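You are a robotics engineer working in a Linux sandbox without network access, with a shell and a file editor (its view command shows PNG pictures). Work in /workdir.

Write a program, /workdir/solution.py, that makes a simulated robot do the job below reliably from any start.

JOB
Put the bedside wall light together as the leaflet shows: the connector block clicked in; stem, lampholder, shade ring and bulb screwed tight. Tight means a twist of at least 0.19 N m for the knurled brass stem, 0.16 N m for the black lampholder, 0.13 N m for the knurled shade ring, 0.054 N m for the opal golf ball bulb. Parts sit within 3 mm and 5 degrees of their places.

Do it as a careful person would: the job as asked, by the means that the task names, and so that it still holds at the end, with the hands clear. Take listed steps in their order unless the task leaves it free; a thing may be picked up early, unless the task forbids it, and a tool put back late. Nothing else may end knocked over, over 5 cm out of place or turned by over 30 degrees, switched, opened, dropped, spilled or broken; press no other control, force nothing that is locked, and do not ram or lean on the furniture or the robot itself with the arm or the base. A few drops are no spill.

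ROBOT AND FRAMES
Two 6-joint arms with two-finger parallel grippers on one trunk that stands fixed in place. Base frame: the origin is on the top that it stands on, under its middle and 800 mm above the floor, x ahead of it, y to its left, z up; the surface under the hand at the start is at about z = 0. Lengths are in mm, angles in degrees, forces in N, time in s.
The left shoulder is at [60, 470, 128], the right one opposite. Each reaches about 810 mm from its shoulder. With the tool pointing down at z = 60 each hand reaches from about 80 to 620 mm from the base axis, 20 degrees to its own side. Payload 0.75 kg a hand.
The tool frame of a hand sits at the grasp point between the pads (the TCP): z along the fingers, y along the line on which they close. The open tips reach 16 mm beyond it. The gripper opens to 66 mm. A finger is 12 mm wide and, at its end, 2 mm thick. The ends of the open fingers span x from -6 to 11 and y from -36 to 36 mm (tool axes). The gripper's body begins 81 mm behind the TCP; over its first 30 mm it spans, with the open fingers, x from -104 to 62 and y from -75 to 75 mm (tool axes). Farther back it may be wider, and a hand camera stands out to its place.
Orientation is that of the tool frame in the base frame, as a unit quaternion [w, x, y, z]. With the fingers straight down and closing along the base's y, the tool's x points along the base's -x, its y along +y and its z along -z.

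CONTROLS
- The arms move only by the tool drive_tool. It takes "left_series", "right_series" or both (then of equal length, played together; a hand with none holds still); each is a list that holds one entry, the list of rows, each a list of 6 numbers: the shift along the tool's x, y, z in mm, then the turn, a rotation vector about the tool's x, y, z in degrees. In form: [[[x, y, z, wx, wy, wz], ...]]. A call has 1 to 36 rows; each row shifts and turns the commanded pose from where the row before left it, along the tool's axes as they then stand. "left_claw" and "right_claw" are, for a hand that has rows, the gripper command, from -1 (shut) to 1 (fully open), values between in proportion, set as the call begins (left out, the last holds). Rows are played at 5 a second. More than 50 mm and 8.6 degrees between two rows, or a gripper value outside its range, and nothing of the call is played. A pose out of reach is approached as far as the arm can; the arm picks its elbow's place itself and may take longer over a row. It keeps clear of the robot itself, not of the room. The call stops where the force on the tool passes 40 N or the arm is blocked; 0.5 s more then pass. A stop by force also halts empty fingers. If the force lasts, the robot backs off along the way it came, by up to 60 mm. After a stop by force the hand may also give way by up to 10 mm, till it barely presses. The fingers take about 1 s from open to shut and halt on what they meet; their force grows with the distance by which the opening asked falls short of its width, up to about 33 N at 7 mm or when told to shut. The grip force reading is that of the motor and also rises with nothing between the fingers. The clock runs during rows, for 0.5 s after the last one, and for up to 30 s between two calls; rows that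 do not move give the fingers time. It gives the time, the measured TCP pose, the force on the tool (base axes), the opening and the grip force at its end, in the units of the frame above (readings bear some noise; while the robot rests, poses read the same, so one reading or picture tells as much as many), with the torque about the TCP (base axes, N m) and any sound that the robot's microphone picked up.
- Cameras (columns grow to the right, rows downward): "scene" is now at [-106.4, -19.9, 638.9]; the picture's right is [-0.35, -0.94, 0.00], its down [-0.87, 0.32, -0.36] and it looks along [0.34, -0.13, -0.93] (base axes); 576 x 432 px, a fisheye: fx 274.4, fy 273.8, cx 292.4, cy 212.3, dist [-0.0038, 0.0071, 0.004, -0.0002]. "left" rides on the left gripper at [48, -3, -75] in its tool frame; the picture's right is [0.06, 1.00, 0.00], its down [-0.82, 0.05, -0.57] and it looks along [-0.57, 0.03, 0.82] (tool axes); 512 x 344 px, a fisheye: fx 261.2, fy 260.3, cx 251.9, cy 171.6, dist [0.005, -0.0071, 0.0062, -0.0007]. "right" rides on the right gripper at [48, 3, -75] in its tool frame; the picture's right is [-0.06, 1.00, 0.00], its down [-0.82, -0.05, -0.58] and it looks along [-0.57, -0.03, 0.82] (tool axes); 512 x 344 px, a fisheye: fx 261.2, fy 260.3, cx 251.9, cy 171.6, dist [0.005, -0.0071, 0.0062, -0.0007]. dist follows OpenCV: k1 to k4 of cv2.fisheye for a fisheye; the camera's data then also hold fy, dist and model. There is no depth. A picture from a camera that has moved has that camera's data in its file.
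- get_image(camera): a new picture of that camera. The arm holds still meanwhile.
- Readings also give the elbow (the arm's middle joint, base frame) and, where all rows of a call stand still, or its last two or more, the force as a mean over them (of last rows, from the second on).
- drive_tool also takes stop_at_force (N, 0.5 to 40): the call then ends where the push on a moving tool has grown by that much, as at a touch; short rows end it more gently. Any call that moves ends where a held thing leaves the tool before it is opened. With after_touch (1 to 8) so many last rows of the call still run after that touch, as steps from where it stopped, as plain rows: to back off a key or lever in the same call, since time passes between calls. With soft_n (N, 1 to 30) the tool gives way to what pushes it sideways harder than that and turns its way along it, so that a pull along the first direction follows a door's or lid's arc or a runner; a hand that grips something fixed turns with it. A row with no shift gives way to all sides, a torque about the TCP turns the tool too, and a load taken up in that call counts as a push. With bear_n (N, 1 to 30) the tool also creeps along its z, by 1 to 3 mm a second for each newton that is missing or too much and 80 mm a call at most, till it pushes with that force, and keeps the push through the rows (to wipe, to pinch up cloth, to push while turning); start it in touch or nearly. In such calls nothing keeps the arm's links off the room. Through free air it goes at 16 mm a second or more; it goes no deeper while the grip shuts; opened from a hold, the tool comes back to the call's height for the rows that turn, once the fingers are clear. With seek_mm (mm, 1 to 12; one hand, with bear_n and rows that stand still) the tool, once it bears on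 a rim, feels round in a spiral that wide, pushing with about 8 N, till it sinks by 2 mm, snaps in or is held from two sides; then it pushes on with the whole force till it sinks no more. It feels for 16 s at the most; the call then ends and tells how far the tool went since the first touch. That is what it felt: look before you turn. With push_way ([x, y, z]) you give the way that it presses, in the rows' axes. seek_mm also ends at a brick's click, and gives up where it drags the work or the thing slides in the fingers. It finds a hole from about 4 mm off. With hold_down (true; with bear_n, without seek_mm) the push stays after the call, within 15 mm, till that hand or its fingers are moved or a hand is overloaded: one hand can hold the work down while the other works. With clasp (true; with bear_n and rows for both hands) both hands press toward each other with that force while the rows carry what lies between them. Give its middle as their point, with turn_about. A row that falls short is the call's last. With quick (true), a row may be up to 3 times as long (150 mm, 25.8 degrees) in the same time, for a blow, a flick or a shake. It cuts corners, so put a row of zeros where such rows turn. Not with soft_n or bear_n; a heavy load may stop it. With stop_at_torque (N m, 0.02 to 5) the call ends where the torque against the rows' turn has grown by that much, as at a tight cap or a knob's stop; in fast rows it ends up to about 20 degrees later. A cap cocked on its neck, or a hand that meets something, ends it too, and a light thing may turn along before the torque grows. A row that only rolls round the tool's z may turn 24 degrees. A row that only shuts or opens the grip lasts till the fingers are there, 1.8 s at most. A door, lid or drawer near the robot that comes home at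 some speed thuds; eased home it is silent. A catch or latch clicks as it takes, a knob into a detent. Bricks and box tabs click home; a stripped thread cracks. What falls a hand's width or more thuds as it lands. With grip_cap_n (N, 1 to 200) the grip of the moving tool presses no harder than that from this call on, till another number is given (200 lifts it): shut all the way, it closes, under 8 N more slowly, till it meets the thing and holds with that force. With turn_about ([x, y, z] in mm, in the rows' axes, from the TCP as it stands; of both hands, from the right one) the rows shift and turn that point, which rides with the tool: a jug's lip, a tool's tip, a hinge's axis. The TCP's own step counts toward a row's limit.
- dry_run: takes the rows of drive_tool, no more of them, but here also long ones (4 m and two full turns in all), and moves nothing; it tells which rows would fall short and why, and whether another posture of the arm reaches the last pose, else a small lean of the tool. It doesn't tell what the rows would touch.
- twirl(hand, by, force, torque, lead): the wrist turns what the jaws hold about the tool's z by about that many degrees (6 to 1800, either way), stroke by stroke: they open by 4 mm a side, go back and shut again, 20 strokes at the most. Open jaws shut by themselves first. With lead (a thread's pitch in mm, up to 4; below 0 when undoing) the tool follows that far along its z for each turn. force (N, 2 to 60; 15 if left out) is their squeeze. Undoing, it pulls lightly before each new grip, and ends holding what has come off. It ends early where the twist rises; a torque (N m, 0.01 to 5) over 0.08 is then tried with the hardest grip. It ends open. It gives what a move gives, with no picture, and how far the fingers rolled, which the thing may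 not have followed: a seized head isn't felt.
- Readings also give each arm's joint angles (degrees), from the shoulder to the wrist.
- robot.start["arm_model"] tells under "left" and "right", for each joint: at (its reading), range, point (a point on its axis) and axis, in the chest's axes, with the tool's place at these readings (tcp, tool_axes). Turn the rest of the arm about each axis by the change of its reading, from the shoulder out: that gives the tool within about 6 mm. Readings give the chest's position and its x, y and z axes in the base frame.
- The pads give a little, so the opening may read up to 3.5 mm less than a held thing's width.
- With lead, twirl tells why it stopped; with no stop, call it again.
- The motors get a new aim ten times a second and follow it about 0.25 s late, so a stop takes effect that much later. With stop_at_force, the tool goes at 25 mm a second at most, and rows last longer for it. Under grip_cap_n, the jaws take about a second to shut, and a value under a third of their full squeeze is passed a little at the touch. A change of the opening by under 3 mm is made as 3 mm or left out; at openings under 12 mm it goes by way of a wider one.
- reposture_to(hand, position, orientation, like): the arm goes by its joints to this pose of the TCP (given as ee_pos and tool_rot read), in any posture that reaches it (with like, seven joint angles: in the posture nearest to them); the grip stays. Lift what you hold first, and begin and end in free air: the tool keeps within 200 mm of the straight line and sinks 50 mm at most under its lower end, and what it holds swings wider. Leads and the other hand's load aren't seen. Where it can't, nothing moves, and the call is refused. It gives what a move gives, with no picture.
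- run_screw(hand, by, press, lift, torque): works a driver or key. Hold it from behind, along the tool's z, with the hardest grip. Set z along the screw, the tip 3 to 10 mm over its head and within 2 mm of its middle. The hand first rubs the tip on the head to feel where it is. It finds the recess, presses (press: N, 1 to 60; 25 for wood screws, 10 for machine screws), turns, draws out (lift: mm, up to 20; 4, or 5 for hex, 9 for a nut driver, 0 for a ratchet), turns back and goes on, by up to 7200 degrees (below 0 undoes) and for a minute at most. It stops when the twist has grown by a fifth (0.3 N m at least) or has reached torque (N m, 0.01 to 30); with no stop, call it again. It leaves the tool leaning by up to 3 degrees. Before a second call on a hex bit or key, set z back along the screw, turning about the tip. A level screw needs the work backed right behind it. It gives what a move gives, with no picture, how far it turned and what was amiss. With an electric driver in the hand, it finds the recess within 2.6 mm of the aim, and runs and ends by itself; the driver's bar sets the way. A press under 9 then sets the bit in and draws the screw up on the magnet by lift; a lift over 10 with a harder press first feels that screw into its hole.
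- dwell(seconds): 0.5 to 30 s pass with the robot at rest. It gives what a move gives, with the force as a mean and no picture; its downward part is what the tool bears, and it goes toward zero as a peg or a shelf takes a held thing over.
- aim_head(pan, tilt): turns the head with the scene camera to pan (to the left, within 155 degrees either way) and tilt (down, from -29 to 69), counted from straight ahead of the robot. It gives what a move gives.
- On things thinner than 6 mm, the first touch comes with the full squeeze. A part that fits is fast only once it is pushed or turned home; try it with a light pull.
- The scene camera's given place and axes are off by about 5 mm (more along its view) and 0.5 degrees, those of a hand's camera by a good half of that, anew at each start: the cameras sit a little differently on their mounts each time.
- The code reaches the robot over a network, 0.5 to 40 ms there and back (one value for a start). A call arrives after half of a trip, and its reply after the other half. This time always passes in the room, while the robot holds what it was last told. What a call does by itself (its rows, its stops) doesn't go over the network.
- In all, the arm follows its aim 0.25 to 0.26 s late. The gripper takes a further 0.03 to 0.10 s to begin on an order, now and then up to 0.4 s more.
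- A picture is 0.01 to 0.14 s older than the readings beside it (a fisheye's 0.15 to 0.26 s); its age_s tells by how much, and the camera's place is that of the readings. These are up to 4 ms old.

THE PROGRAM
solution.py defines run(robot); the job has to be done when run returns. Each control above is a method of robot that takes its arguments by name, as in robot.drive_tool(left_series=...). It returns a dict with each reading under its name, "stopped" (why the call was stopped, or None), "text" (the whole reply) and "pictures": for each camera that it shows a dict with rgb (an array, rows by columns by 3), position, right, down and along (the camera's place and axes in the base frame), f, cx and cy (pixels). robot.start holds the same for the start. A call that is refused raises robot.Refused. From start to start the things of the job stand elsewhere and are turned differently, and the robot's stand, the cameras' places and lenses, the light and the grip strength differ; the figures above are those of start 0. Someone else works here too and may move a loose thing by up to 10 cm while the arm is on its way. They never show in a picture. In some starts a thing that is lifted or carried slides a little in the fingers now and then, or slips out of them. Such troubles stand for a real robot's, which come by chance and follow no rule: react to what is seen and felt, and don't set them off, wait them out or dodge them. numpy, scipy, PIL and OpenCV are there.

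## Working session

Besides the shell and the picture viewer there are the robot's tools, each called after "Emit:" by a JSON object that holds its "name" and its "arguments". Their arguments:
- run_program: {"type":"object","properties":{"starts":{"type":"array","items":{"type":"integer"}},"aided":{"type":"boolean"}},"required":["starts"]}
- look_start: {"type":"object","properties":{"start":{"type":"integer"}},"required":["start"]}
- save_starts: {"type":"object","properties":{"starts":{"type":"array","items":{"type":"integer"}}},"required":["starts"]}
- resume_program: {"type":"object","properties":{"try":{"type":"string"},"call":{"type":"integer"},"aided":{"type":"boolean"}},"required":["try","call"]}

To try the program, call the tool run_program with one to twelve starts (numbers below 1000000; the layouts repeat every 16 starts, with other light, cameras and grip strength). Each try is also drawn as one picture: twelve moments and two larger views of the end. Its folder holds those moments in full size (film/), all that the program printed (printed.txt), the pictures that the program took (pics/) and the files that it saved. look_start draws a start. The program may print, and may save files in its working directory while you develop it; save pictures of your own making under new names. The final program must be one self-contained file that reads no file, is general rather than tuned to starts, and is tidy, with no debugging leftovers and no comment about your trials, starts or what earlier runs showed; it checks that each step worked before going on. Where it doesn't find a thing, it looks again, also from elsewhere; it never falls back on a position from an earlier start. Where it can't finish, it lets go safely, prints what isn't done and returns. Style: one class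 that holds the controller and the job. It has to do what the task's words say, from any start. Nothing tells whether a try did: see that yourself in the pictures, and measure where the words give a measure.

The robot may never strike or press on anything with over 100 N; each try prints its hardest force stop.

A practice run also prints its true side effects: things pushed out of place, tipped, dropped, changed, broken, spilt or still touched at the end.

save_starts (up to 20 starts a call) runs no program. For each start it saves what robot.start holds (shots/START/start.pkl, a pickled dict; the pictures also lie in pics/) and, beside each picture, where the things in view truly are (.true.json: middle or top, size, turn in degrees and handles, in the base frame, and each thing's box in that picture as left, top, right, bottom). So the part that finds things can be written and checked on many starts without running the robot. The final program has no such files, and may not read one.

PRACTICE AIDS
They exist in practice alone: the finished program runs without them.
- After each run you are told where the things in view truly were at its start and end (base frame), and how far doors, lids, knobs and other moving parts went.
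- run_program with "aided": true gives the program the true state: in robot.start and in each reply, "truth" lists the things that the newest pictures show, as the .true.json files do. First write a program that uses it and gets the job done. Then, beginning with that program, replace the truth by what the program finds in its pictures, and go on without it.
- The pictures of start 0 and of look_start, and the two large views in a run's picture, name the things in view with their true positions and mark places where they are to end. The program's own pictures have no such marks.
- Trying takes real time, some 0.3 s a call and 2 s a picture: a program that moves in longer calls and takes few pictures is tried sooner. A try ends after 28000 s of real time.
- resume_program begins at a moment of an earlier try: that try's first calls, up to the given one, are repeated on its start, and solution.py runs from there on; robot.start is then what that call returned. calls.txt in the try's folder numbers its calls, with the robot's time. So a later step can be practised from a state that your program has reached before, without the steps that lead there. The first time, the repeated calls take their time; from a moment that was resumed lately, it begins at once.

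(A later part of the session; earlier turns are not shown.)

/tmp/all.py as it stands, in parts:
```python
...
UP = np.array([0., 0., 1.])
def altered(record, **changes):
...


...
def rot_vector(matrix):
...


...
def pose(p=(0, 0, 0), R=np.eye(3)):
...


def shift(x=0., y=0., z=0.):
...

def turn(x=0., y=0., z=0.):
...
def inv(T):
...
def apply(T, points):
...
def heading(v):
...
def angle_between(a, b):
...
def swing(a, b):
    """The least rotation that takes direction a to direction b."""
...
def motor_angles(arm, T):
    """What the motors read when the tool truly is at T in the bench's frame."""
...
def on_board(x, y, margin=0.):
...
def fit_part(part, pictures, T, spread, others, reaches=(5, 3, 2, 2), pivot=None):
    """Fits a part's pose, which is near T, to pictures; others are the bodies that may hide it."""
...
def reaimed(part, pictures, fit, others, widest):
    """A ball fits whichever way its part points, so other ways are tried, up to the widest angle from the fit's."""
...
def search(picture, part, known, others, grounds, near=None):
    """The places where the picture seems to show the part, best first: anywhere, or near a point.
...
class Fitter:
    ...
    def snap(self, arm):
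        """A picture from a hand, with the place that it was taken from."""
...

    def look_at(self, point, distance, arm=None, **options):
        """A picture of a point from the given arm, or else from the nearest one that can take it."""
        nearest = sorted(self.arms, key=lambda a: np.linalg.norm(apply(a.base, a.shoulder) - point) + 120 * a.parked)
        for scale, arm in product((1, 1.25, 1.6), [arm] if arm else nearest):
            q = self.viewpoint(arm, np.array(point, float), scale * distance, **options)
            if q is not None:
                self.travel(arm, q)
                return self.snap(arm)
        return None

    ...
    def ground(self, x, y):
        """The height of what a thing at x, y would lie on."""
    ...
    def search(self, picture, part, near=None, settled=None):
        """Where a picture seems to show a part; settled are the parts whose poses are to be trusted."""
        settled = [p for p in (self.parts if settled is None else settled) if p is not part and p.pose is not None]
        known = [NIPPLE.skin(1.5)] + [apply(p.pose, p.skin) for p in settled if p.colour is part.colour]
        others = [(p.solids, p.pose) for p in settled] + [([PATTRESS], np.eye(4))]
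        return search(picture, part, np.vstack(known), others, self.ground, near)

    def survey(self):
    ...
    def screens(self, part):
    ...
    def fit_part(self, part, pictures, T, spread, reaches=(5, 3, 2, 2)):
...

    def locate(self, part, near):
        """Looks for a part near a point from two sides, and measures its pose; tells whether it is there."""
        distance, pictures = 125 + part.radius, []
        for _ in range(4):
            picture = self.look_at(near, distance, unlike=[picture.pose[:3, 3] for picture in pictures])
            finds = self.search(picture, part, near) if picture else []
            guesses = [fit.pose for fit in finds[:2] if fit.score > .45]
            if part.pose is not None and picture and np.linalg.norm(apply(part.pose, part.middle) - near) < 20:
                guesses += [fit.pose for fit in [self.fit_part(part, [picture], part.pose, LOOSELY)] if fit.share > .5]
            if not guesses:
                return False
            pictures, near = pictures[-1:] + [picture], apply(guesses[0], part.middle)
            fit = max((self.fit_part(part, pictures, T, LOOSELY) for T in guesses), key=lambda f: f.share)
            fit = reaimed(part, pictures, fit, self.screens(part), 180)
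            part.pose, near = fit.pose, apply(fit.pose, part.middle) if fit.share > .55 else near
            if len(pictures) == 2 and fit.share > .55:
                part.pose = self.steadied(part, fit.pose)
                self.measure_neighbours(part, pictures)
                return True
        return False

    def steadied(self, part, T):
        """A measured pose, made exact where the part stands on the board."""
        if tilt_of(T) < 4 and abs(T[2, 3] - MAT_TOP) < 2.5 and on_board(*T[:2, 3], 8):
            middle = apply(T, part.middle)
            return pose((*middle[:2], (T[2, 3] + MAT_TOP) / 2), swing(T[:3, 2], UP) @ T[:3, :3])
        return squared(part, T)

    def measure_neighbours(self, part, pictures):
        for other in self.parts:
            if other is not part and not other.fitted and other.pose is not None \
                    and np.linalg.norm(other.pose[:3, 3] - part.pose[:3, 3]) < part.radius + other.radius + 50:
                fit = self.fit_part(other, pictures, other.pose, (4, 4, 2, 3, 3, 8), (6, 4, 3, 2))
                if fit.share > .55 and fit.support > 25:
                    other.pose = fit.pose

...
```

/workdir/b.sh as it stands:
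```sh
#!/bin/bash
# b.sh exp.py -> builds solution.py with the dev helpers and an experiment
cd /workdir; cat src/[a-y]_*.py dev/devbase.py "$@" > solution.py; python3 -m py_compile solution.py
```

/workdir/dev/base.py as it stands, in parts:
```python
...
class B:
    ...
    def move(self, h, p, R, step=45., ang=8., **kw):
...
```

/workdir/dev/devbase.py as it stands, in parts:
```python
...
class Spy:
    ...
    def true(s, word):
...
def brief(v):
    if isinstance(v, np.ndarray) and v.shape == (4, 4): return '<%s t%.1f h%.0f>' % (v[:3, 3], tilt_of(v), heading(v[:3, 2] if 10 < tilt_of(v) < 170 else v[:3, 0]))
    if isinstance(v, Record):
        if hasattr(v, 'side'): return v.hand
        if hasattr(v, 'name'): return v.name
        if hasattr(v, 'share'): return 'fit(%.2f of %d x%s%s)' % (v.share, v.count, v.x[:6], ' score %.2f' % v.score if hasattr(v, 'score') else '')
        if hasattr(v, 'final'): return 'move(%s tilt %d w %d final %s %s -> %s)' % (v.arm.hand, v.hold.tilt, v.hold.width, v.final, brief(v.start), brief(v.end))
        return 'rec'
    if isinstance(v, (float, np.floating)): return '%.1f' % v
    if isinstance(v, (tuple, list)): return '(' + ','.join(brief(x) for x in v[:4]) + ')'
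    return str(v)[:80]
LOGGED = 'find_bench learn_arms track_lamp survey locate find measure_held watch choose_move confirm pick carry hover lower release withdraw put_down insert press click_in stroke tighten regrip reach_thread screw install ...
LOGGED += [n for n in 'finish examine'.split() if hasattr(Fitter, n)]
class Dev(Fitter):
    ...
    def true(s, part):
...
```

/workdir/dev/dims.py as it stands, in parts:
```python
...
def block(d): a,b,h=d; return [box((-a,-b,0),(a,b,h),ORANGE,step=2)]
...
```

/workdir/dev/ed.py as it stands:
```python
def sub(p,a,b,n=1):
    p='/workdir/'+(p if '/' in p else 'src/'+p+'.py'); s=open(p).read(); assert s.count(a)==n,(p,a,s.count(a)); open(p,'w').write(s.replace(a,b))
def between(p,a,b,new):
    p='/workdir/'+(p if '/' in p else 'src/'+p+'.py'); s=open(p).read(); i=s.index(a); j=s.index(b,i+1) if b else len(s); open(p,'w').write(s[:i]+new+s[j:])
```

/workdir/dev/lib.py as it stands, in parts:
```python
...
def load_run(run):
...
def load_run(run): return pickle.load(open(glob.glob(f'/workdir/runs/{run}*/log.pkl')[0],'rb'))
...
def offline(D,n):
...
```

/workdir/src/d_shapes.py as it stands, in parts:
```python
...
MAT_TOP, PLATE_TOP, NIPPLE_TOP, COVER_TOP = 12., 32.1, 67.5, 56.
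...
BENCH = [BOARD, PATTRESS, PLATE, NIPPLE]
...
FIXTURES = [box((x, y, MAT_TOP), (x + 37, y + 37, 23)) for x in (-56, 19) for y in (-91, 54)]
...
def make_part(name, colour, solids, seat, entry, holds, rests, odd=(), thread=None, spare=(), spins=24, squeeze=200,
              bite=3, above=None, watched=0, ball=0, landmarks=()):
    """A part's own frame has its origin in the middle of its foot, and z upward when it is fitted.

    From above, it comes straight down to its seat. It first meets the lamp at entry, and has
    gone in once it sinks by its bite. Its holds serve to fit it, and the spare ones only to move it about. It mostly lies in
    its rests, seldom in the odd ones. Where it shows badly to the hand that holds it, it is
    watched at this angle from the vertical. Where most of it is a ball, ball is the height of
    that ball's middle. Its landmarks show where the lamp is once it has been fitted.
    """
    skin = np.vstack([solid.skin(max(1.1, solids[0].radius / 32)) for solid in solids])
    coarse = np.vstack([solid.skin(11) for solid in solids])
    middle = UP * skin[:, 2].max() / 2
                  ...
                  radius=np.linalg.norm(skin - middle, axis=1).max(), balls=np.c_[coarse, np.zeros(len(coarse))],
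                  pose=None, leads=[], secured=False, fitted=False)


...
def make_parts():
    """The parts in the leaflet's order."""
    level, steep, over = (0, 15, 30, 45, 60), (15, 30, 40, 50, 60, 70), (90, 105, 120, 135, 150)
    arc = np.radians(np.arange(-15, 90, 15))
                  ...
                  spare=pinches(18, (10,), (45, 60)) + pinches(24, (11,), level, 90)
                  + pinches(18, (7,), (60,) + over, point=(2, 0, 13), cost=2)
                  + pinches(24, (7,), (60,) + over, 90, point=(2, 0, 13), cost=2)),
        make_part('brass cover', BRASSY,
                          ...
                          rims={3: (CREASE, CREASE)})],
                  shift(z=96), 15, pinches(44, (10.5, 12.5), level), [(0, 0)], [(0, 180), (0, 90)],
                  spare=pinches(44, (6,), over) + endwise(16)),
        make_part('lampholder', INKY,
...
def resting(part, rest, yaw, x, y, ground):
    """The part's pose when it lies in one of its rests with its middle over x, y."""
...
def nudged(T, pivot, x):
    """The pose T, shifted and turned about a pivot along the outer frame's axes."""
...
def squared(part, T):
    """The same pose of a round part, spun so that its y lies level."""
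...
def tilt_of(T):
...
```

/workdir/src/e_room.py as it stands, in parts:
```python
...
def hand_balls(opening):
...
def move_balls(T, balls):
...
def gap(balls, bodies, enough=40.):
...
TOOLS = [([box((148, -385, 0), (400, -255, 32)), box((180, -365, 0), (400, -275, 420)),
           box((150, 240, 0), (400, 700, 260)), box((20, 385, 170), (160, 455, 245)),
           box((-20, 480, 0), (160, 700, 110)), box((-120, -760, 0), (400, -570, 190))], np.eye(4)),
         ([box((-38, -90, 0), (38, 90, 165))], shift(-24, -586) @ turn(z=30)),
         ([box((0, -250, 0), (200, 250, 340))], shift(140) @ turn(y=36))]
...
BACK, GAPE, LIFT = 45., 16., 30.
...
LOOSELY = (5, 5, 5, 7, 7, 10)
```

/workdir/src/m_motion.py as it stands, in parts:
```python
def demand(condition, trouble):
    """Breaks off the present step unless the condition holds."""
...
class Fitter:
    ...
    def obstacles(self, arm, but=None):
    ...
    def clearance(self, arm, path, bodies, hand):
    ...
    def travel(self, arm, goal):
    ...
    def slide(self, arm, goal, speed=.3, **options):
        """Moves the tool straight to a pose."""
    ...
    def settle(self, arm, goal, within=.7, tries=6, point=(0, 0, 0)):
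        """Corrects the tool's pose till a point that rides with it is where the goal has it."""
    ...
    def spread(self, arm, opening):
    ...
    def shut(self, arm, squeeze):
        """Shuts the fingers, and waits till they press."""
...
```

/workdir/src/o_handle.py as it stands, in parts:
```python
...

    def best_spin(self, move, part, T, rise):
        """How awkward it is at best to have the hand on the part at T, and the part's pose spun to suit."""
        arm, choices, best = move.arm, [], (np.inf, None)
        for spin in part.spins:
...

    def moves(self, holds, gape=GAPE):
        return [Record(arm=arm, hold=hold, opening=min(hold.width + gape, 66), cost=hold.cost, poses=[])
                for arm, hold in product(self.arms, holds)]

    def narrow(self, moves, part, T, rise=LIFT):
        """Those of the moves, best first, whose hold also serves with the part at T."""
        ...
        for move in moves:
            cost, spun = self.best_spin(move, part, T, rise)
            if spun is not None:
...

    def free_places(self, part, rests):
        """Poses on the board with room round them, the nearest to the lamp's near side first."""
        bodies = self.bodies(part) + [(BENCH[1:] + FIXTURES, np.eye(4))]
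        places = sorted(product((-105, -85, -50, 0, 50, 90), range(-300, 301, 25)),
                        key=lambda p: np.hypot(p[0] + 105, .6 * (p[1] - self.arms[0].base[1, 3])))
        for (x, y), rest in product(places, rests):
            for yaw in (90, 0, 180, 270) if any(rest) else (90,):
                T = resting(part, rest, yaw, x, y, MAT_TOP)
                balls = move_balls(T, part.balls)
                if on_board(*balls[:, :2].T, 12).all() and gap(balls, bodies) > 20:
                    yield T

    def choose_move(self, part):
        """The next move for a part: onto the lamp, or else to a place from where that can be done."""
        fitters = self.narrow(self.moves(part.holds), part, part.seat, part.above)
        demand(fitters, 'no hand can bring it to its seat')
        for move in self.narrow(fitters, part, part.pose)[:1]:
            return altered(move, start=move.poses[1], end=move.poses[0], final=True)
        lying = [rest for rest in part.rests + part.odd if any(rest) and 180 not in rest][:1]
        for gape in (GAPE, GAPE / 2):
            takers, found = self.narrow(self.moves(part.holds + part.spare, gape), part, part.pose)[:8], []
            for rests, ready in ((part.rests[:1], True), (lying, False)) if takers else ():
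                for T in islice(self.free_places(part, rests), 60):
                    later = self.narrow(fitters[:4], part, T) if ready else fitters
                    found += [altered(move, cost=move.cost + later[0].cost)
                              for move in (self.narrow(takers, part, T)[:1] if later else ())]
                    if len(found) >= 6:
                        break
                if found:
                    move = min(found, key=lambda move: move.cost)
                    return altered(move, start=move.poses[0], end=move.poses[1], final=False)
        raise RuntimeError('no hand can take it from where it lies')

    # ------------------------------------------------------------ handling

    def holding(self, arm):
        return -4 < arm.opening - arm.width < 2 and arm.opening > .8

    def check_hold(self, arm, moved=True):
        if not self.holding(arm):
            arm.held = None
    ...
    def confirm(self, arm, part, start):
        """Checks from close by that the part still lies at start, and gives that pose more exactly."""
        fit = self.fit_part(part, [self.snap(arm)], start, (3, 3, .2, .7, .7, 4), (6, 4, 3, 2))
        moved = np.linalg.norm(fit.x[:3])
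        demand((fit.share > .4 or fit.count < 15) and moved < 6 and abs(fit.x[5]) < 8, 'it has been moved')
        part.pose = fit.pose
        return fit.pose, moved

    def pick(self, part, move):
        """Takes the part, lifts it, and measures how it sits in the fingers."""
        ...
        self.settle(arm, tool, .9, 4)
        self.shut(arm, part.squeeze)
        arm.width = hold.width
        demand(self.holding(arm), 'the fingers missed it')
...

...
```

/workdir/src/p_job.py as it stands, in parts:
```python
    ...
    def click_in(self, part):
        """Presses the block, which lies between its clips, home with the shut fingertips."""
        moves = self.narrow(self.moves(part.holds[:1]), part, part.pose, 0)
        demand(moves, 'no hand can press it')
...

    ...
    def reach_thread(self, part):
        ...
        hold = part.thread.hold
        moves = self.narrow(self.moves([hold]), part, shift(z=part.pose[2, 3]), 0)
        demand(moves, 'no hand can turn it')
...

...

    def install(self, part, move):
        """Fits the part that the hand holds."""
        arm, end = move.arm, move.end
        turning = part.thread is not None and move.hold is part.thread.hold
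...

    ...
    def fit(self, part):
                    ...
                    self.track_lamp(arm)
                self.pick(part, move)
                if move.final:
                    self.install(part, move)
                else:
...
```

```bash
cd /workdir; cat > /tmp/e1.py <<'E'
exec(open('dev/ed.py').read())
between('o_handle','    def pick(self','        self.shut(arm, part.squeeze)\n','''    def approach(self, part, move):
        """Brings the hand to just before the part, as wide open as there is room for; gives the part's pose."""
        arm, hold, start = move.arm, move.hold, move.start
        before = hold.tool @ shift(z=-min(24, np.ptp(apply(inv(hold.tool), part.skin)[:, 2])))
        path = [motor_angles(arm, start @ T) for T in (hold.tool @ shift(z=-BACK), before)]
        for opening in np.linspace(66, move.opening, 4):
            if self.clearance(arm, path, self.obstacles(arm, part), hand_balls(opening)) > 8:
                break
        if abs(opening - arm.opening) > 3:
            self.spread(arm, opening)
        self.travel(arm, path[0])
        start, _ = self.confirm(arm, part, start)
        for _ in range(4):
            self.settle(arm, start @ before, 1.2)
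            start, moved = self.confirm(arm, part, start)
            if moved < 1.5:
                return start
        raise RuntimeError('it does not lie still')

    def pick(self, part, move):
        """Takes the part, lifts it, and measures how it sits in the fingers."""
        arm, hold, start = move.arm, move.hold, self.approach(part, move)
        tool = start @ hold.tool
        if move.opening < arm.opening - 3:
            self.spread(arm, move.opening)
        for goal, within in ((shift(z=.7) @ tool, 6), (tool, 3)):
            demand(self.slide(arm, goal, .15), 'the fingers met something')
            miss = apply(inv(tool), self.tool(arm)[:3, 3])
            demand(miss[2] > -within and np.linalg.norm(miss) < 8, 'the fingers met something')
        self.settle(arm, tool, .9, 4)
''')
between('n_look','    def locate(self','    def measure_neighbours','''    def locate(self, part, near):
        """Looks for a part near a point from two sides, and measures its pose; tells whether it is there."""
        distance, pictures = 125 + part.radius, []
        for _ in range(4):
            picture = self.look_at(near, distance, unlike=[picture.pose[:3, 3] for picture in pictures],
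                                   first=part.taker)
            finds = self.search(picture, part, near) if picture else []
            guesses = [fit.pose for fit in finds[:2] if fit.score > .45]
            if part.pose is not None and picture and np.linalg.norm(apply(part.pose, part.middle) - near) < 20:
                guesses += [fit.pose for fit in [self.fit_part(part, [picture], part.pose, LOOSELY)] if fit.share > .5]
            if not guesses:
                return False
            pictures, near = pictures[-1:] + [picture], apply(guesses[0], part.middle)
            fit = max((self.fit_part(part, pictures, T, LOOSELY) for T in guesses), key=lambda f: f.merit)
            fit = self.steadied(part, pictures, reaimed(part, pictures, fit, self.screens(part), 180))
            if fit.share > .55 and fit.support > 12 * len(pictures):
                part.pose, near = squared(part, fit.pose), apply(fit.pose, part.middle)
                if len(pictures) == 2:
                    self.measure_neighbours(part, pictures)
                    return True
        return False

    def steadied(self, part, pictures, fit):
        """The fit, or that of the part stood level on a face, where that is about as good."""
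        up, middle = fit.pose[2, :3], apply(fit.pose, part.middle)
        face = max([sign * axis for sign in (1, -1) for axis in np.eye(3)[2 * part.round:]], key=up.dot)
        T = nudged(fit.pose, middle, np.r_[0, 0, 0, rot_vector(swing(fit.pose[:3, :3] @ face, UP))])
        drop = apply(T, part.skin)[:, 2].min() - self.ground(*middle[:2])
        if angle_between(up, face) > 15 or abs(drop) > 4:
            return fit
        level = self.fit_part(part, pictures, shift(z=-drop) @ T, (3, 3, .4, .01, .01, 5), (3, 2, 2))
        return level if level.share > fit.share - .05 else fit

''')
sub('n_look','''    def look_at(self, point, distance, arm=None, **options):
        """A picture of a point from the given arm, or else from the nearest one that can take it."""
        nearest = sorted(self.arms, key=lambda a: np.linalg.norm(apply(a.base, a.shoulder) - point) + 120 * a.parked)
''','''    def look_at(self, point, distance, arm=None, first=None, **options):
        """A picture of a point from the given arm, or else from the first or the nearest one that can take it."""
        nearest = sorted(self.arms, key=lambda a: (a is not first, np.linalg.norm(apply(a.base, a.shoulder) - point)
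                                                   + 120 * a.parked))
''')
sub('d_shapes','pose=None, leads=[], secured=False','pose=None, leads=[], taker=None, secured=False')
sub('o_handle','''        fit = self.fit_part(part, [self.snap(arm)], start, (3, 3, .2, .7, .7, 4), (6, 4, 3, 2))
        moved = np.linalg.norm(fit.x[:3])
        demand((fit.share > .4 or fit.count < 15) and moved < 6 and abs(fit.x[5]) < 8, 'it has been moved')
        part.pose = fit.pose
''','''        fit = self.fit_part(part, [self.snap(arm)], start, (3, 3, .2, .7, .7, 4), (6, 4, 3, 2))
        moved, part.taker = np.linalg.norm(fit.x[:3]), arm
        demand((fit.share > .4 or fit.count < 15) and moved < 6 and abs(fit.x[5]) < 8, 'it has been moved')
        part.pose, part.taker = fit.pose, None
''')
sub('n_look','''        return search(picture, part, np.vstack(known), others, self.ground, near)
''','''        return [fit for fit in search(picture, part, np.vstack(known), others, self.ground, near)
                if gap(move_balls(fit.pose, part.balls), TOOLS) > -8]
''')
E
python3 /tmp/e1.py; python3 - <<'E'
import json,glob,numpy as np
exec(open('/workdir/dev/lib.py').read())
for d in sorted(glob.glob('/workdir/shots/*'),key=lambda s:int(s.split('/')[-1])):
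    T={}
    for f in glob.glob(d+'/pics/*.true.json'):
        t=json.load(open(f)); t=t['things'] if isinstance(t,dict) else t
        for x in t: T[x['name']]=x
    p=[v for k,v in T.items() if 'pattress' in k][0]
    b=[v for k,v in T.items() if 'bulb' in k][0]
    c=np.array(b['centre'])-np.r_[p['centre'][:2],0]
    print(d[-2:],p['centre'][:2],c,b['yaw'],b['tilt'],round(gap(np.r_[c,0][None],TOOLS,200)))
E
```

```text
/0 [260.0, -10.0] [ 110. -313.   30.] 170.0 75 38
/1 [310.0, -60.0] [   7. -318.   30.] -152.0 72 141
/2 [310.0, -60.0] [ 101. -331.   30.] 53.0 72 47
/3 [260.0, -10.0] [ 135. -320.   35.] 123.0 93 13
/4 [260.0, -10.0] [ 133. -321.   36.] -165.0 95 16
/5 [310.0, 90.0] [ 134. -485.   18.] 140.0 72 85
/6 [260.0, -10.0] [ 130. -365.   35.] 145.0 92 18
/7 [260.0, -10.0] [  32. -306.   30.] 56.0 72 116
/8 [310.0, 40.0] [   0. -359.   27.] -150.0 60 135
/9 [310.0, 40.0] [  15. -338.   35.] -171.0 90 133
10 [260.0, -10.0] [ 104. -346.   30.] -81.0 72 44
11 [310.0, 40.0] [  11. -351.   30.] -91.0 72 137
12 [260.0, -10.0] [ 131. -312.   29.] -73.0 71 17
13 [310.0, 90.0] [  23. -503.   18.] 149.0 72 44
14 [260.0, -10.0] [  97. -357.   27.] -152.0 62 51
```

```bash
cd /workdir; cat > /tmp/e1.py <<'E'
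exec(open('dev/ed.py').read())
between('o_handle','    def free_places(','    # ------------------------------------------------------------ handling','''    def free_places(self, part, rests):
        """Other poses on the board with room round them, the nearest to the lamp's near side first."""
        bodies, here = self.bodies(part) + [(BENCH[1:] + FIXTURES, np.eye(4))], apply(part.pose, part.middle)
        places = sorted(product((-105, -85, -50, 0, 50, 90), range(-300, 301, 25)),
                        key=lambda p: np.hypot(p[0] + 105, .6 * (p[1] - self.arms[0].base[1, 3])))
        for (x, y), rest in product(places, rests):
            for yaw in (90, 0, 180, 270) if any(rest) else (90,):
                T = resting(part, rest, yaw, x, y, MAT_TOP)
                balls = move_balls(T, part.balls)
                if on_board(*balls[:, :2].T, 12).all() and gap(balls, bodies) > 20 \\
                        and (angle_between(T[2, :3], part.pose[2, :3]) > 45 or np.hypot(*(here[:2] - (x, y))) > 50):
                    yield T

    def choose_transfer(self, part, fitters=()):
        """A move that puts a part down elsewhere, at best where one of the fitters can take it; or None."""
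        rests = part.rests + part.odd
        lying = [rest for rest in rests if any(rest) and 180 not in rest][:1]
        takers = [self.narrow(self.moves(part, part.holds + part.spare, gape), part.pose)[:8] for gape in (GAPE, 8)]
        for rests, then in ((rests[:1], fitters), (lying, ()), ([rest for rest in rests if 180 in rest], ())):
            for moves in filter(None, takers):
                found = []
                for T in islice(self.free_places(part, rests), 60):
                    later = self.narrow(then, T)
                    found += [altered(move, cost=move.cost + sum(after.cost for after in later[:1]))
                              for move in (self.narrow(moves, T)[:1] if later or not then else ())]
                    if len(found) >= 6:
                        break
                if found:
                    move = min(found, key=lambda move: move.cost)
                    return altered(move, start=move.poses[0], end=move.poses[1], final=False)
        return None

    def make_room(self, part):
        """A move that takes the nearest loose part away from one that no hand can get at."""
        balls = move_balls(part.pose, part.balls)
        loose = [other for other in self.parts if other is not part and not other.fitted and other.pose is not None]
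        rooms = [gap(balls, [(other.solids, other.pose)], 50) for other in loose]
        for room, other in sorted(zip(rooms, loose), key=lambda pair: pair[0]):
            move = room < 50 and self.locate(other, apply(other.pose, other.middle)) and self.choose_transfer(other)
            if move:
                return move
        raise RuntimeError('no hand can take it from where it lies')

    def choose_move(self, part):
        """The next move for a part: onto the lamp, or else one that leads up to that."""
        fitters = self.narrow(self.moves(part, part.holds), part.seat, part.above)
        demand(fitters, 'no hand can bring it to its seat')
        for move in self.narrow(fitters, part.pose)[:1]:
            return altered(move, start=move.poses[1], end=move.poses[0], final=True)
        return self.choose_transfer(part, fitters[:4]) or self.make_room(part)

''')
sub('o_handle','''    def best_spin(self, move, part, T, rise):''','''    def best_spin(self, move, T, rise):''')
sub('o_handle','''        arm, choices, best = move.arm, [], (np.inf, None)''','''        arm, part, choices, best = move.arm, move.part, [], (np.inf, None)''')
sub('o_handle','''    def moves(self, holds, gape=GAPE):
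        return [Record(arm=arm, hold=hold,''','''    def moves(self, part, holds, gape=GAPE):
        return [Record(arm=arm, part=part, hold=hold,''')
sub('o_handle','def narrow(self, moves, part, T,','def narrow(self, moves, T,')
sub('o_handle','self.best_spin(move, part, T, rise)','self.best_spin(move, T, rise)')
sub('o_handle','''    def approach(self, part, move):''','''    def approach(self, move):''')
sub('o_handle','''        arm, hold, start = move.arm, move.hold, move.start
''','''        arm, part, hold, start = move.arm, move.part, move.hold, move.start
''')
sub('o_handle','def pick(self, part, move):','def pick(self, move):')
sub('o_handle','arm, hold, start = move.arm, move.hold, self.approach(part, move)','arm, part, hold, start = move.arm, move.part, move.hold, self.approach(move)')
sub('p_job','self.narrow(self.moves(part.holds[:1]), part, part.pose, 0)','self.narrow(self.moves(part, part.holds[:1]), part.pose, 0)')
sub('p_job','self.narrow(self.moves([hold]), part, shift','self.narrow(self.moves(part, [hold]), shift')
sub('p_job','self.pick(part, move)','self.pick(move)')
sub('p_job','self.install(part, move)','self.install(move)')
sub('p_job','def install(self, part, move):','def install(self, move):')
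sub('p_job','arm, end = move.arm, move.end','arm, part, end = move.arm, move.part, move.end')
sub('d_shapes','(90, 105, 120, 135, 150)','(90, 105, 120, 135, 150, 165, 180)')
sub('dev/devbase.py',"return 'move(%s tilt %d w %d final %s %s -> %s)' % (v.arm.hand,","return 'move(%s %s tilt %d w %d final %s %s -> %s)' % (v.part.name, v.arm.hand,")
E
python3 /tmp/e1.py; cat > /tmp/t1.py <<'E'
exec(open('dev/lib.py').read())
def brief(v): return '<%s t%.1f h%.0f>' % (v[:3, 3].round(), tilt_of(v), heading(v[:3, 2] if 10 < tilt_of(v) < 170 else v[:3, 0]))
for run,n in (('027_start19',65),('027_start22',73)):
    D=load_run(run); s=offline(D,n); s.locate=lambda *a: True
    r=[r for r in D['pics'] if r.n<=n][-1]
    print(run,[(p.name,apply(p.pose,p.middle).round()[:2].tolist()) for p in s.parts], brief(s.block.pose))
    for it in range(5):
        t=time.time()
        try: m=s.choose_move(s.block)
        except RuntimeError as e: print(e); break
        print(m.part.name,m.arm.hand,m.hold.tilt,m.hold.width,m.opening,m.final,brief(m.start),brief(m.end),round(time.time()-t,1))
        if m.final: break
        m.part.pose=m.end
E
python3 /tmp/t1.py
```

```text
027_start19 [('connector block', [-55.0, 157.0]), ('brass cover', [-4.0, 171.0]), ('stem', [-73.0, 218.0]), ('cup', [76.0, 160.0]), ('lampholder', [97.0, 220.0]), ('shade', [46.0, -196.0]), ('shade ring', [-81.0, -160.0]), ('bulb', [147.0, -327.0])] <[-55. 157.  25.] t175.2 h36>
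connector block left 180 18 34.0 False <[-55. 157.  25.] t175.2 h36> <[-105.   -0.   26.] t180.0 h90> 2.0
connector block left 165 18 34.0 False <[-105.   -0.   26.] t180.0 h90> <[-105.  -75.   26.] t180.0 h90> 3.4
connector block left 165 18 34.0 False <[-105.  -75.   26.] t180.0 h90> <[-105.    0.   26.] t180.0 h90> 3.4
connector block left 165 18 34.0 False <[-105.    0.   26.] t180.0 h90> <[-105.  -75.   26.] t180.0 h90> 3.3
connector block left 165 18 34.0 False <[-105.  -75.   26.] t180.0 h90> <[-105.    0.   26.] t180.0 h90> 3.2
027_start22 [('connector block', [-27.0, -68.0]), ('brass cover', [-16.0, 210.0]), ('stem', [-76.0, -23.0]), ('cup', [109.0, 103.0]), ('lampholder', [64.0, 210.0]), ('shade', [46.0, -196.0]), ('shade ring', [-145.0, -144.0]), ('bulb', [144.0, -373.0])] <[-27. -68.  29.] t175.6 h80>
stem right 70 24.5 40.5 False <[-67.   3.  25.] t91.0 h-109> <[-105.  102.   24.] t90.0 h-90> 18.8
no hand can take it from where it lies
```

```bash
cd /workdir; cat > /tmp/t1.py <<'E'
exec(open('dev/lib.py').read())
def brief(v): return '<%s t%.1f h%.0f>' % (v[:3, 3].round(), tilt_of(v), heading(v[:3, 2] if 10 < tilt_of(v) < 170 else v[:3, 0]))
D=load_run('027_start19'); s=offline(D,65); b=s.block
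for rest,yaw in (((180,0),90),((180,0),0),((90,0),0),((90,0),90),((0,90),0),((0,90),90)):
    T=resting(b,rest,yaw,-105,0,12)
    print(rest,yaw,[(m.arm.hand[0],m.hold.tilt,m.hold.width,round(m.cost,1)) for m in s.narrow(s.moves(b,b.holds+b.spare),T)][:14])
E
python3 /tmp/t1.py
```

```text
(180, 0) 90 [('l', 165, 18, np.float64(14.7)), ('r', 165, 18, np.float64(14.8)), ('l', 180, 18, np.float64(15.2)), ('r', 180, 18, np.float64(15.3)), ('r', 165, 18, np.float64(15.4)), ('l', 165, 18, np.float64(15.5)), ('l', 180, 24, np.float64(15.8)), ('l', 165, 24, np.float64(15.8)), ('r', 180, 24, np.float64(15.8)), ('r', 165, 24, np.float64(15.9)), ('l', 150, 24, np.float64(16.0)), ('r', 150, 24, np.float64(16.1)), ('l', 165, 24, np.float64(16.2)), ('l', 180, 18, np.float64(16.2))]
(180, 0) 0 [('l', 165, 24, np.float64(14.7)), ('r', 165, 24, np.float64(14.8)), ('l', 180, 24, np.float64(15.2)), ('r', 180, 24, np.float64(15.3)), ('r', 165, 24, np.float64(15.4)), ('l', 165, 24, np.float64(15.5)), ('l', 180, 18, np.float64(15.8)), ('l', 165, 18, np.float64(15.8)), ('r', 180, 18, np.float64(15.8)), ('r', 165, 18, np.float64(15.9)), ('l', 150, 18, np.float64(16.0)), ('r', 150, 18, np.float64(16.1)), ('l', 165, 18, np.float64(16.2)), ('l', 180, 24, np.float64(16.2))]
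(90, 0) 0 [('r', 90, 24, np.float64(8.8)), ('l', 90, 24, np.float64(9.8)), ('r', 105, 24, np.float64(9.9)), ('r', 60, 24, np.float64(11.3)), ('l', 105, 24, np.float64(11.3)), ('r', 60, 24, np.float64(11.8)), ('l', 105, 24, np.float64(12.2)), ('r', 60, 24, np.float64(13.0)), ('l', 120, 24, np.float64(14.1)), ('l', 120, 24, np.float64(14.4))]
(90, 0) 90 [('l', 60, 24, np.float64(7.9)), ('r', 60, 24, np.float64(7.9)), ('l', 60, 24, np.float64(9.4)), ('r', 60, 24, np.float64(9.5)), ('l', 90, 24, np.float64(10.3)), ('r', 90, 24, np.float64(10.3)), ('l', 60, 24, np.float64(11.5)), ('r', 60, 24, np.float64(11.6)), ('l', 105, 24, np.float64(13.4)), ('r', 105, 24, np.float64(14.7))]
(0, 90) 0 [('l', 60, 18, np.float64(7.0)), ('r', 60, 18, np.float64(7.1)), ('l', 60, 18, np.float64(8.4)), ('r', 60, 18, np.float64(8.5)), ('l', 60, 18, np.float64(9.5)), ('r', 60, 18, np.float64(9.6)), ('l', 90, 18, np.float64(9.7)), ('r', 90, 18, np.float64(9.7)), ('l', 60, 18, np.float64(10.4)), ('r', 60, 18, np.float64(10.5)), ('l', 105, 18, np.float64(12.6)), ('r', 105, 18, np.float64(13.9))]
(0, 90) 90 [('l', 60, 18, np.float64(7.3)), ('l', 90, 18, np.float64(8.1)), ('l', 60, 18, np.float64(8.5)), ('l', 60, 18, np.float64(9.0)), ('r', 90, 18, np.float64(9.2)), ('l', 105, 18, np.float64(9.3)), ('l', 60, 18, np.float64(10.2)), ('r', 105, 18, np.float64(10.6)), ('r', 105, 18, np.float64(11.5)), ('r', 120, 18, np.float64(15.1)), ('r', 120, 18, np.float64(15.4))]
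```

```bash
cd /workdir; cat > /tmp/e1.py <<'E'
exec(open('dev/ed.py').read())
sub('d_shapes','(60,) + over, point=(2, 0, 13), cost=2)','(45, 60) + over, point=(2, 0, 15.5), cost=2)')
sub('d_shapes','(60,) + over, 90, point=(2, 0, 13), cost=2)','(45, 60) + over, 90, point=(2, 0, 15.5), cost=2)')
between('o_handle','    def choose_transfer(','    def make_room','''    def choose_transfer(self, part, fitters=()):
        """A move that puts a part down elsewhere, at best where one of the fitters can take it; or None."""
        rests = part.rests + part.odd
        lying = [rest for rest in rests if any(rest) and 180 not in rest][:1]
        takers = [self.narrow(self.moves(part, part.holds + part.spare, gape), part.pose) for gape in (GAPE, GAPE / 2)]
        for rest, moves in product(rests[:1] + lying + [rest for rest in rests if 180 in rest], takers):
            then, found, up = fitters if rest == rests[0] else (), [], turn(*rest)[2]
            moves = [move for move in moves if min(up @ spin @ move.hold.tool[:, 2] for spin in part.spins) < -.3][:8]
            for T in islice(self.free_places(part, rest), 60 if moves else 0):
                later = self.narrow(then, T)
                found += [altered(move, cost=move.cost + sum(after.cost for after in later[:1]))
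                          for move in (self.narrow(moves, T)[:1] if later or not then else ())]
                if len(found) >= 6:
                    break
            if found:
                move = min(found, key=lambda move: move.cost)
                return altered(move, start=move.poses[0], end=move.poses[1], final=False)
        return None

''')
sub('o_handle','def free_places(self, part, rests):','def free_places(self, part, rest):')
sub('o_handle','''        for (x, y), rest in product(places, rests):
            for yaw in (90, 0, 180, 270) if any(rest) else (90,):
                T = resting(part, rest, yaw, x, y, MAT_TOP)
                balls = move_balls(T, part.balls)
                if on_board(*balls[:, :2].T, 12).all() and gap(balls, bodies) > 20 \\
                        and (angle_between(T[2, :3], part.pose[2, :3]) > 45 or np.hypot(*(here[:2] - (x, y))) > 50):
                    yield T
''','''        for (x, y), yaw in product(places, (90, 0, 180, 270) if any(rest) else (90,)):
            T = resting(part, rest, yaw, x, y, MAT_TOP)
            balls = move_balls(T, part.balls)
            changed = abs(tilt_of(T) - tilt_of(part.pose)) > 45 or np.hypot(*(here[:2] - (x, y))) > 50
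            if changed and on_board(*balls[:, :2].T, 12).all() and gap(balls, bodies) > 20:
                yield T
''')
E
python3 /tmp/e1.py; cat > /tmp/t1.py <<'E'
exec(open('dev/lib.py').read())
def brief(v): return '<%s t%.1f h%.0f>' % (v[:3, 3].round(), tilt_of(v), heading(v[:3, 2] if 10 < tilt_of(v) < 170 else v[:3, 0]))
for run,n in (('027_start19',65),('027_start22',79)):
    D=load_run(run); s=offline(D,n); s.locate=lambda *a: True
    print(run,[(p.name,apply(p.pose,p.middle).round()[:2].tolist()) for p in s.parts], brief(s.block.pose))
    if n==79: s.block.pose=resting(s.block,(180,0),109,-83,25,12)
    for it in range(5):
        t=time.time()
        try: m=s.choose_move(s.block)
        except RuntimeError as e: print(e); break
        print(m.part.name,m.arm.hand,m.hold.tilt,m.hold.width,m.opening,m.final,brief(m.start),brief(m.end),round(time.time()-t,1))
        if m.final: break
        m.part.pose=m.end
E
python3 /tmp/t1.py
```

```text
027_start19 [('connector block', [-55.0, 157.0]), ('brass cover', [-4.0, 171.0]), ('stem', [-73.0, 218.0]), ('cup', [76.0, 160.0]), ('lampholder', [97.0, 220.0]), ('shade', [46.0, -196.0]), ('shade ring', [-81.0, -160.0]), ('bulb', [147.0, -327.0])] <[-55. 157.  25.] t175.2 h36>
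connector block left 150 18 34.0 False <[-55. 157.  25.] t175.2 h36> <[-105.   25.   26.] t180.0 h-180> 1.1
connector block left 180 24 40.0 False <[-105.   25.   26.] t180.0 h-180> <[-105.  -50.   26.] t180.0 h-180> 1.9
connector block left 180 24 40.0 False <[-105.  -50.   26.] t180.0 h-180> <[-105.   25.   26.] t180.0 h180> 1.6
connector block left 180 24 40.0 False <[-105.   25.   26.] t180.0 h180> <[-105.  -50.   26.] t180.0 h-180> 1.9
connector block left 180 24 40.0 False <[-105.  -50.   26.] t180.0 h-180> <[-105.   25.   26.] t180.0 h180> 1.6
027_start22 [('connector block', [-84.0, 25.0]), ('brass cover', [-16.0, 210.0]), ('stem', [-76.0, -23.0]), ('cup', [108.0, 102.0]), ('lampholder', [64.0, 210.0]), ('shade', [46.0, -196.0]), ('shade ring', [-145.0, -144.0]), ('bulb', [144.0, -373.0])] <[-84.  25.  25.] t173.7 h110>
connector block left 165 18 34.0 False <[-83.  25.  26.] t180.0 h109> <[-105.   75.   26.] t180.0 h90> 0.8
connector block left 135 24 40.0 False <[-105.   75.   26.] t180.0 h90> <[-112.  150.   21.] t90.0 h-0> 1.0
connector block left 45 24 40.0 False <[-112.  150.   21.] t90.0 h-0> <[-105.  150.   12.] t0.0 h-90> 0.7
connector block left 0 18 34.0 True <[-105.  150.   12.] t0.0 h-90> <[ 0. 34. 32.] t0.0 h-90> 0.1
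```

```bash
cd /workdir; cat > /tmp/t1.py <<'E'
exec(open('dev/lib.py').read())
D=load_run('027_start19'); s=offline(D,65); b=s.block
for rest,yaw in (((180,0),90),((180,0),0),((90,0),0),((90,0),90),((0,90),0),((0,90),90)):
  for y in (25,-50):
    T=resting(b,rest,yaw,-105,y,12)
    print(rest,yaw,y,[(m.arm.hand[0],m.hold.tilt,m.hold.width,int(m.cost)) for m in s.narrow(s.moves(b,[h for h in b.spare if h.tilt in (45,135)]),T)][:14])
h=[h for h in b.spare if h.tilt==135 and h.width==24]
for x in h:
    T=resting(b,(180,0),0,-105,25,12)@x.tool
    print(T[:3,2],apply(T,hand_balls(40)[:,:3])[:,2].min(), (apply(T,hand_balls(40)[:,:3])[:,2]-hand_balls(40)[:,3]).min(), motor_angles(s.arms[0],T))
E
python3 /tmp/t1.py
```

```text
(180, 0) 90 25 [('l', 135, 24, 16), ('r', 135, 24, 16)]
(180, 0) 90 -50 [('r', 135, 24, 16)]
(180, 0) 0 25 [('l', 135, 18, 16), ('r', 135, 18, 16)]
(180, 0) 0 -50 [('r', 135, 18, 16)]
(90, 0) 0 25 []
(90, 0) 0 -50 []
(90, 0) 90 25 [('l', 45, 24, 10), ('r', 45, 24, 10)]
(90, 0) 90 -50 [('r', 45, 24, 9)]
(0, 90) 0 25 [('l', 45, 18, 8), ('r', 45, 18, 8), ('l', 45, 18, 9), ('r', 45, 18, 9)]
(0, 90) 0 -50 [('r', 45, 18, 7), ('r', 45, 18, 8)]
(0, 90) 90 25 []
(0, 90) 90 -50 []
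[ 0.   -0.71 -0.71] 15.779464777536148 15.779464777536148 [ 72.19  14.97 127.36 114.07  14.8   50.04]
[-0.    0.71 -0.71] 13.366701774163129 13.366701774163129 [ 81.11  75.28  11.02 -11.14 139.01 165.01]
```

```bash
cd /workdir; cat > /tmp/e1.py <<'E'
exec(open('dev/ed.py').read())
sub('o_handle','''        rests = part.rests + part.odd
        lying = [rest for rest in rests if any(rest) and 180 not in rest][:1]
''','')
sub('o_handle','''product(rests[:1] + lying + [rest for rest in rests if 180 in rest], takers):
            then, found, up = fitters if rest == rests[0] else (), [], turn(*rest)[2]''','''product(part.rests + part.odd, takers):
            then, found, up = fitters if rest == part.rests[0] else (), [], turn(*rest)[2]''')
sub('d_shapes','[(0, 180), (0, 90)],\n','[(0, 90), (0, 180)],\n')
E
python3 /tmp/e1.py; cat > /tmp/t1.py <<'E'
exec(open('dev/lib.py').read())
def brief(v): return '<%s t%.0f h%.0f>' % (v[:3, 3].round(), tilt_of(v), heading(v[:3, 2] if 10 < tilt_of(v) < 170 else v[:3, 0]))
rng=np.random.default_rng(int(sys.argv[1]))
marks={}
for run in ('026_start1','026_start4','026_start5','026_start7'):
    D=load_run(run)
    for i in range(8):
        n=[k for k,m in D['marks'].items() if m['tag']=='find '+make_parts()[i].name][0]
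        for trial in range(2):
            s=offline(D,n); s.locate=lambda *a: True; b=s.parts[i]
            for _ in range(100):
                rest=(b.rests+b.odd)[rng.integers(len(b.rests+b.odd))]
                if b.ball: rest=b.rests[0]
                if b.name=='shade ring' and rest==(0,30): continue
                x,y=rng.uniform(-170,130),rng.uniform(-250,250)
                T=resting(b,rest,rng.uniform(0,360),x,y,s.ground(x,y))
                if gap(move_balls(T,b.balls),s.bodies(b)+[(BENCH+FIXTURES,np.eye(4))])>-.5: break
            b.pose=T; t=time.time(); txt=''; ok=False
            for it in range(6):
                try: m=s.choose_move(b)
                except RuntimeError as e: txt+=' XX'; break
                txt+=' %s%s%d>%d'%('' if m.part is b else m.part.name+':',m.arm.hand[0],m.hold.tilt,tilt_of(m.end))
                if m.final: ok=True; break
                m.part.pose=m.end
            if not ok or it>2 or time.time()-t>25: print(run[4:],b.name,brief(T),txt,ok,round(time.time()-t),flush=True)
E
(python3 /tmp/t1.py 1 > /tmp/o1 2>&1 &) ; python3 /tmp/t1.py 2 > /tmp/o2 2>&1; sleep 20; cat /tmp/o1 /tmp/o2
```

```text
start4 brass cover <[122. 137.  12.] t0 h-75>  XX False 0
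start5 connector block <[-64.  -7.  21.] t90 h-44>  XX False 0
start5 bulb <[-16.  51.  63.] t73 h12>  XX False 1
start7 connector block <[  38. -168.   12.] t0 h9>  XX False 1
start7 bulb <[ 79. -53.  19.] t73 h98>  XX False 1
start1 brass cover <[  -1. -175.   12.] t0 h156>  shade ring:r0>0 XX False 6
start4 connector block <[101. 142.  24.] t90 h5>  l90>90 l90>90 l90>90 l90>90 l90>90 l90>90 False 10
start4 shade ring <[  94. -135.   34.] t90 h55>  r90>90 r90>90 l45>0 l0>0 True 7
start7 connector block <[30. 16. 44.] t90 h112>  l60>90 l90>90 l90>90 l90>90 l90>90 l90>90 False 12
```

```bash
cd /workdir; cat > /tmp/e1.py <<'E'
exec(open('dev/ed.py').read())
between('o_handle','    def choose_transfer(','    def make_room','''    def choose_transfer(self, part, fitters=()):
        """A move that puts a part down elsewhere, as nearly ready for one of the fitters as can be; or None."""
        def serves(move, rest):
            return min(turn(*rest)[2] @ spin @ move.hold.tool[:, 2] for spin in part.spins) < -.3

        rests, holds = part.rests + part.odd, sorted(part.holds + part.spare, key=lambda hold: hold.cost)
        takers = [self.narrow(self.moves(part, holds, gape), part.pose) for gape in (GAPE, GAPE / 2)]
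        for (rank, rest), moves in product(enumerate(rests), takers):
            righters = [move for move in self.moves(part, holds)
                        if serves(move, rest) and any(serves(move, better) for better in rests[:rank])]
            then, found = righters[:12] if rank and fitters else fitters, []
            moves = [move for move in moves if serves(move, rest)][:8]
            for T in islice(self.free_places(part, rest), 60 if moves else 0):
                later = self.narrow(then, T)
                found += [altered(move, cost=move.cost + sum(after.cost for after in later[:1]))
                          for move in (self.narrow(moves, T)[:1] if later or not then else ())]
                if len(found) >= 6:
                    break
            if found:
                move = min(found, key=lambda move: move.cost)
                return altered(move, start=move.poses[0], end=move.poses[1], final=False)
        return None

''')
sub('o_handle','''        return [Record(arm=arm, part=part, hold=hold, opening=min(hold.width + gape, 66), cost=hold.cost, poses=[])
                for arm, hold in product(self.arms, holds)]''','''        return [Record(arm=arm, part=part, hold=hold, opening=min(hold.width + gape, 66), cost=hold.cost, poses=[])
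                for hold, arm in product(holds, self.arms)]''')
E
python3 /tmp/e1.py; (python3 /tmp/t1.py 1 > /tmp/o1 2>&1 &) ; python3 /tmp/t1.py 2 > /tmp/o2 2>&1; sleep 20; cat /tmp/o1 /tmp/o2
```

```text
start4 brass cover <[122. 137.  12.] t0 h-75>  XX False 0
start4 shade ring <[ 126. -114.   34.] t90 h-54>  r90>90 l45>0 l0>0 True 66
start5 connector block <[-64.  -7.  21.] t90 h-44>  XX False 0
start5 bulb <[-16.  51.  63.] t73 h12>  XX False 2
start7 connector block <[  38. -168.   12.] t0 h9>  XX False 1
start7 bulb <[ 79. -53.  19.] t73 h98>  XX False 1
start1 brass cover <[  -1. -175.   12.] t0 h156>  shade ring:r0>0 XX False 6
start4 shade ring <[  94. -135.   34.] t90 h55>  r90>90 l45>0 l0>0 True 67
start7 shade ring <[  84. -124.   34.] t90 h-30>  r60>30 r30>0 l0>0 True 38
start7 shade ring <[-73. 123.  34.] t90 h-137>  l90>90 l45>0 l0>0 True 60
```

```bash
cd /workdir; sed -i "s/LOGGED = 'find_bench/LOGGED = 'make_room find_bench/" dev/devbase.py; ./b.sh
```

```text
(no output)
```

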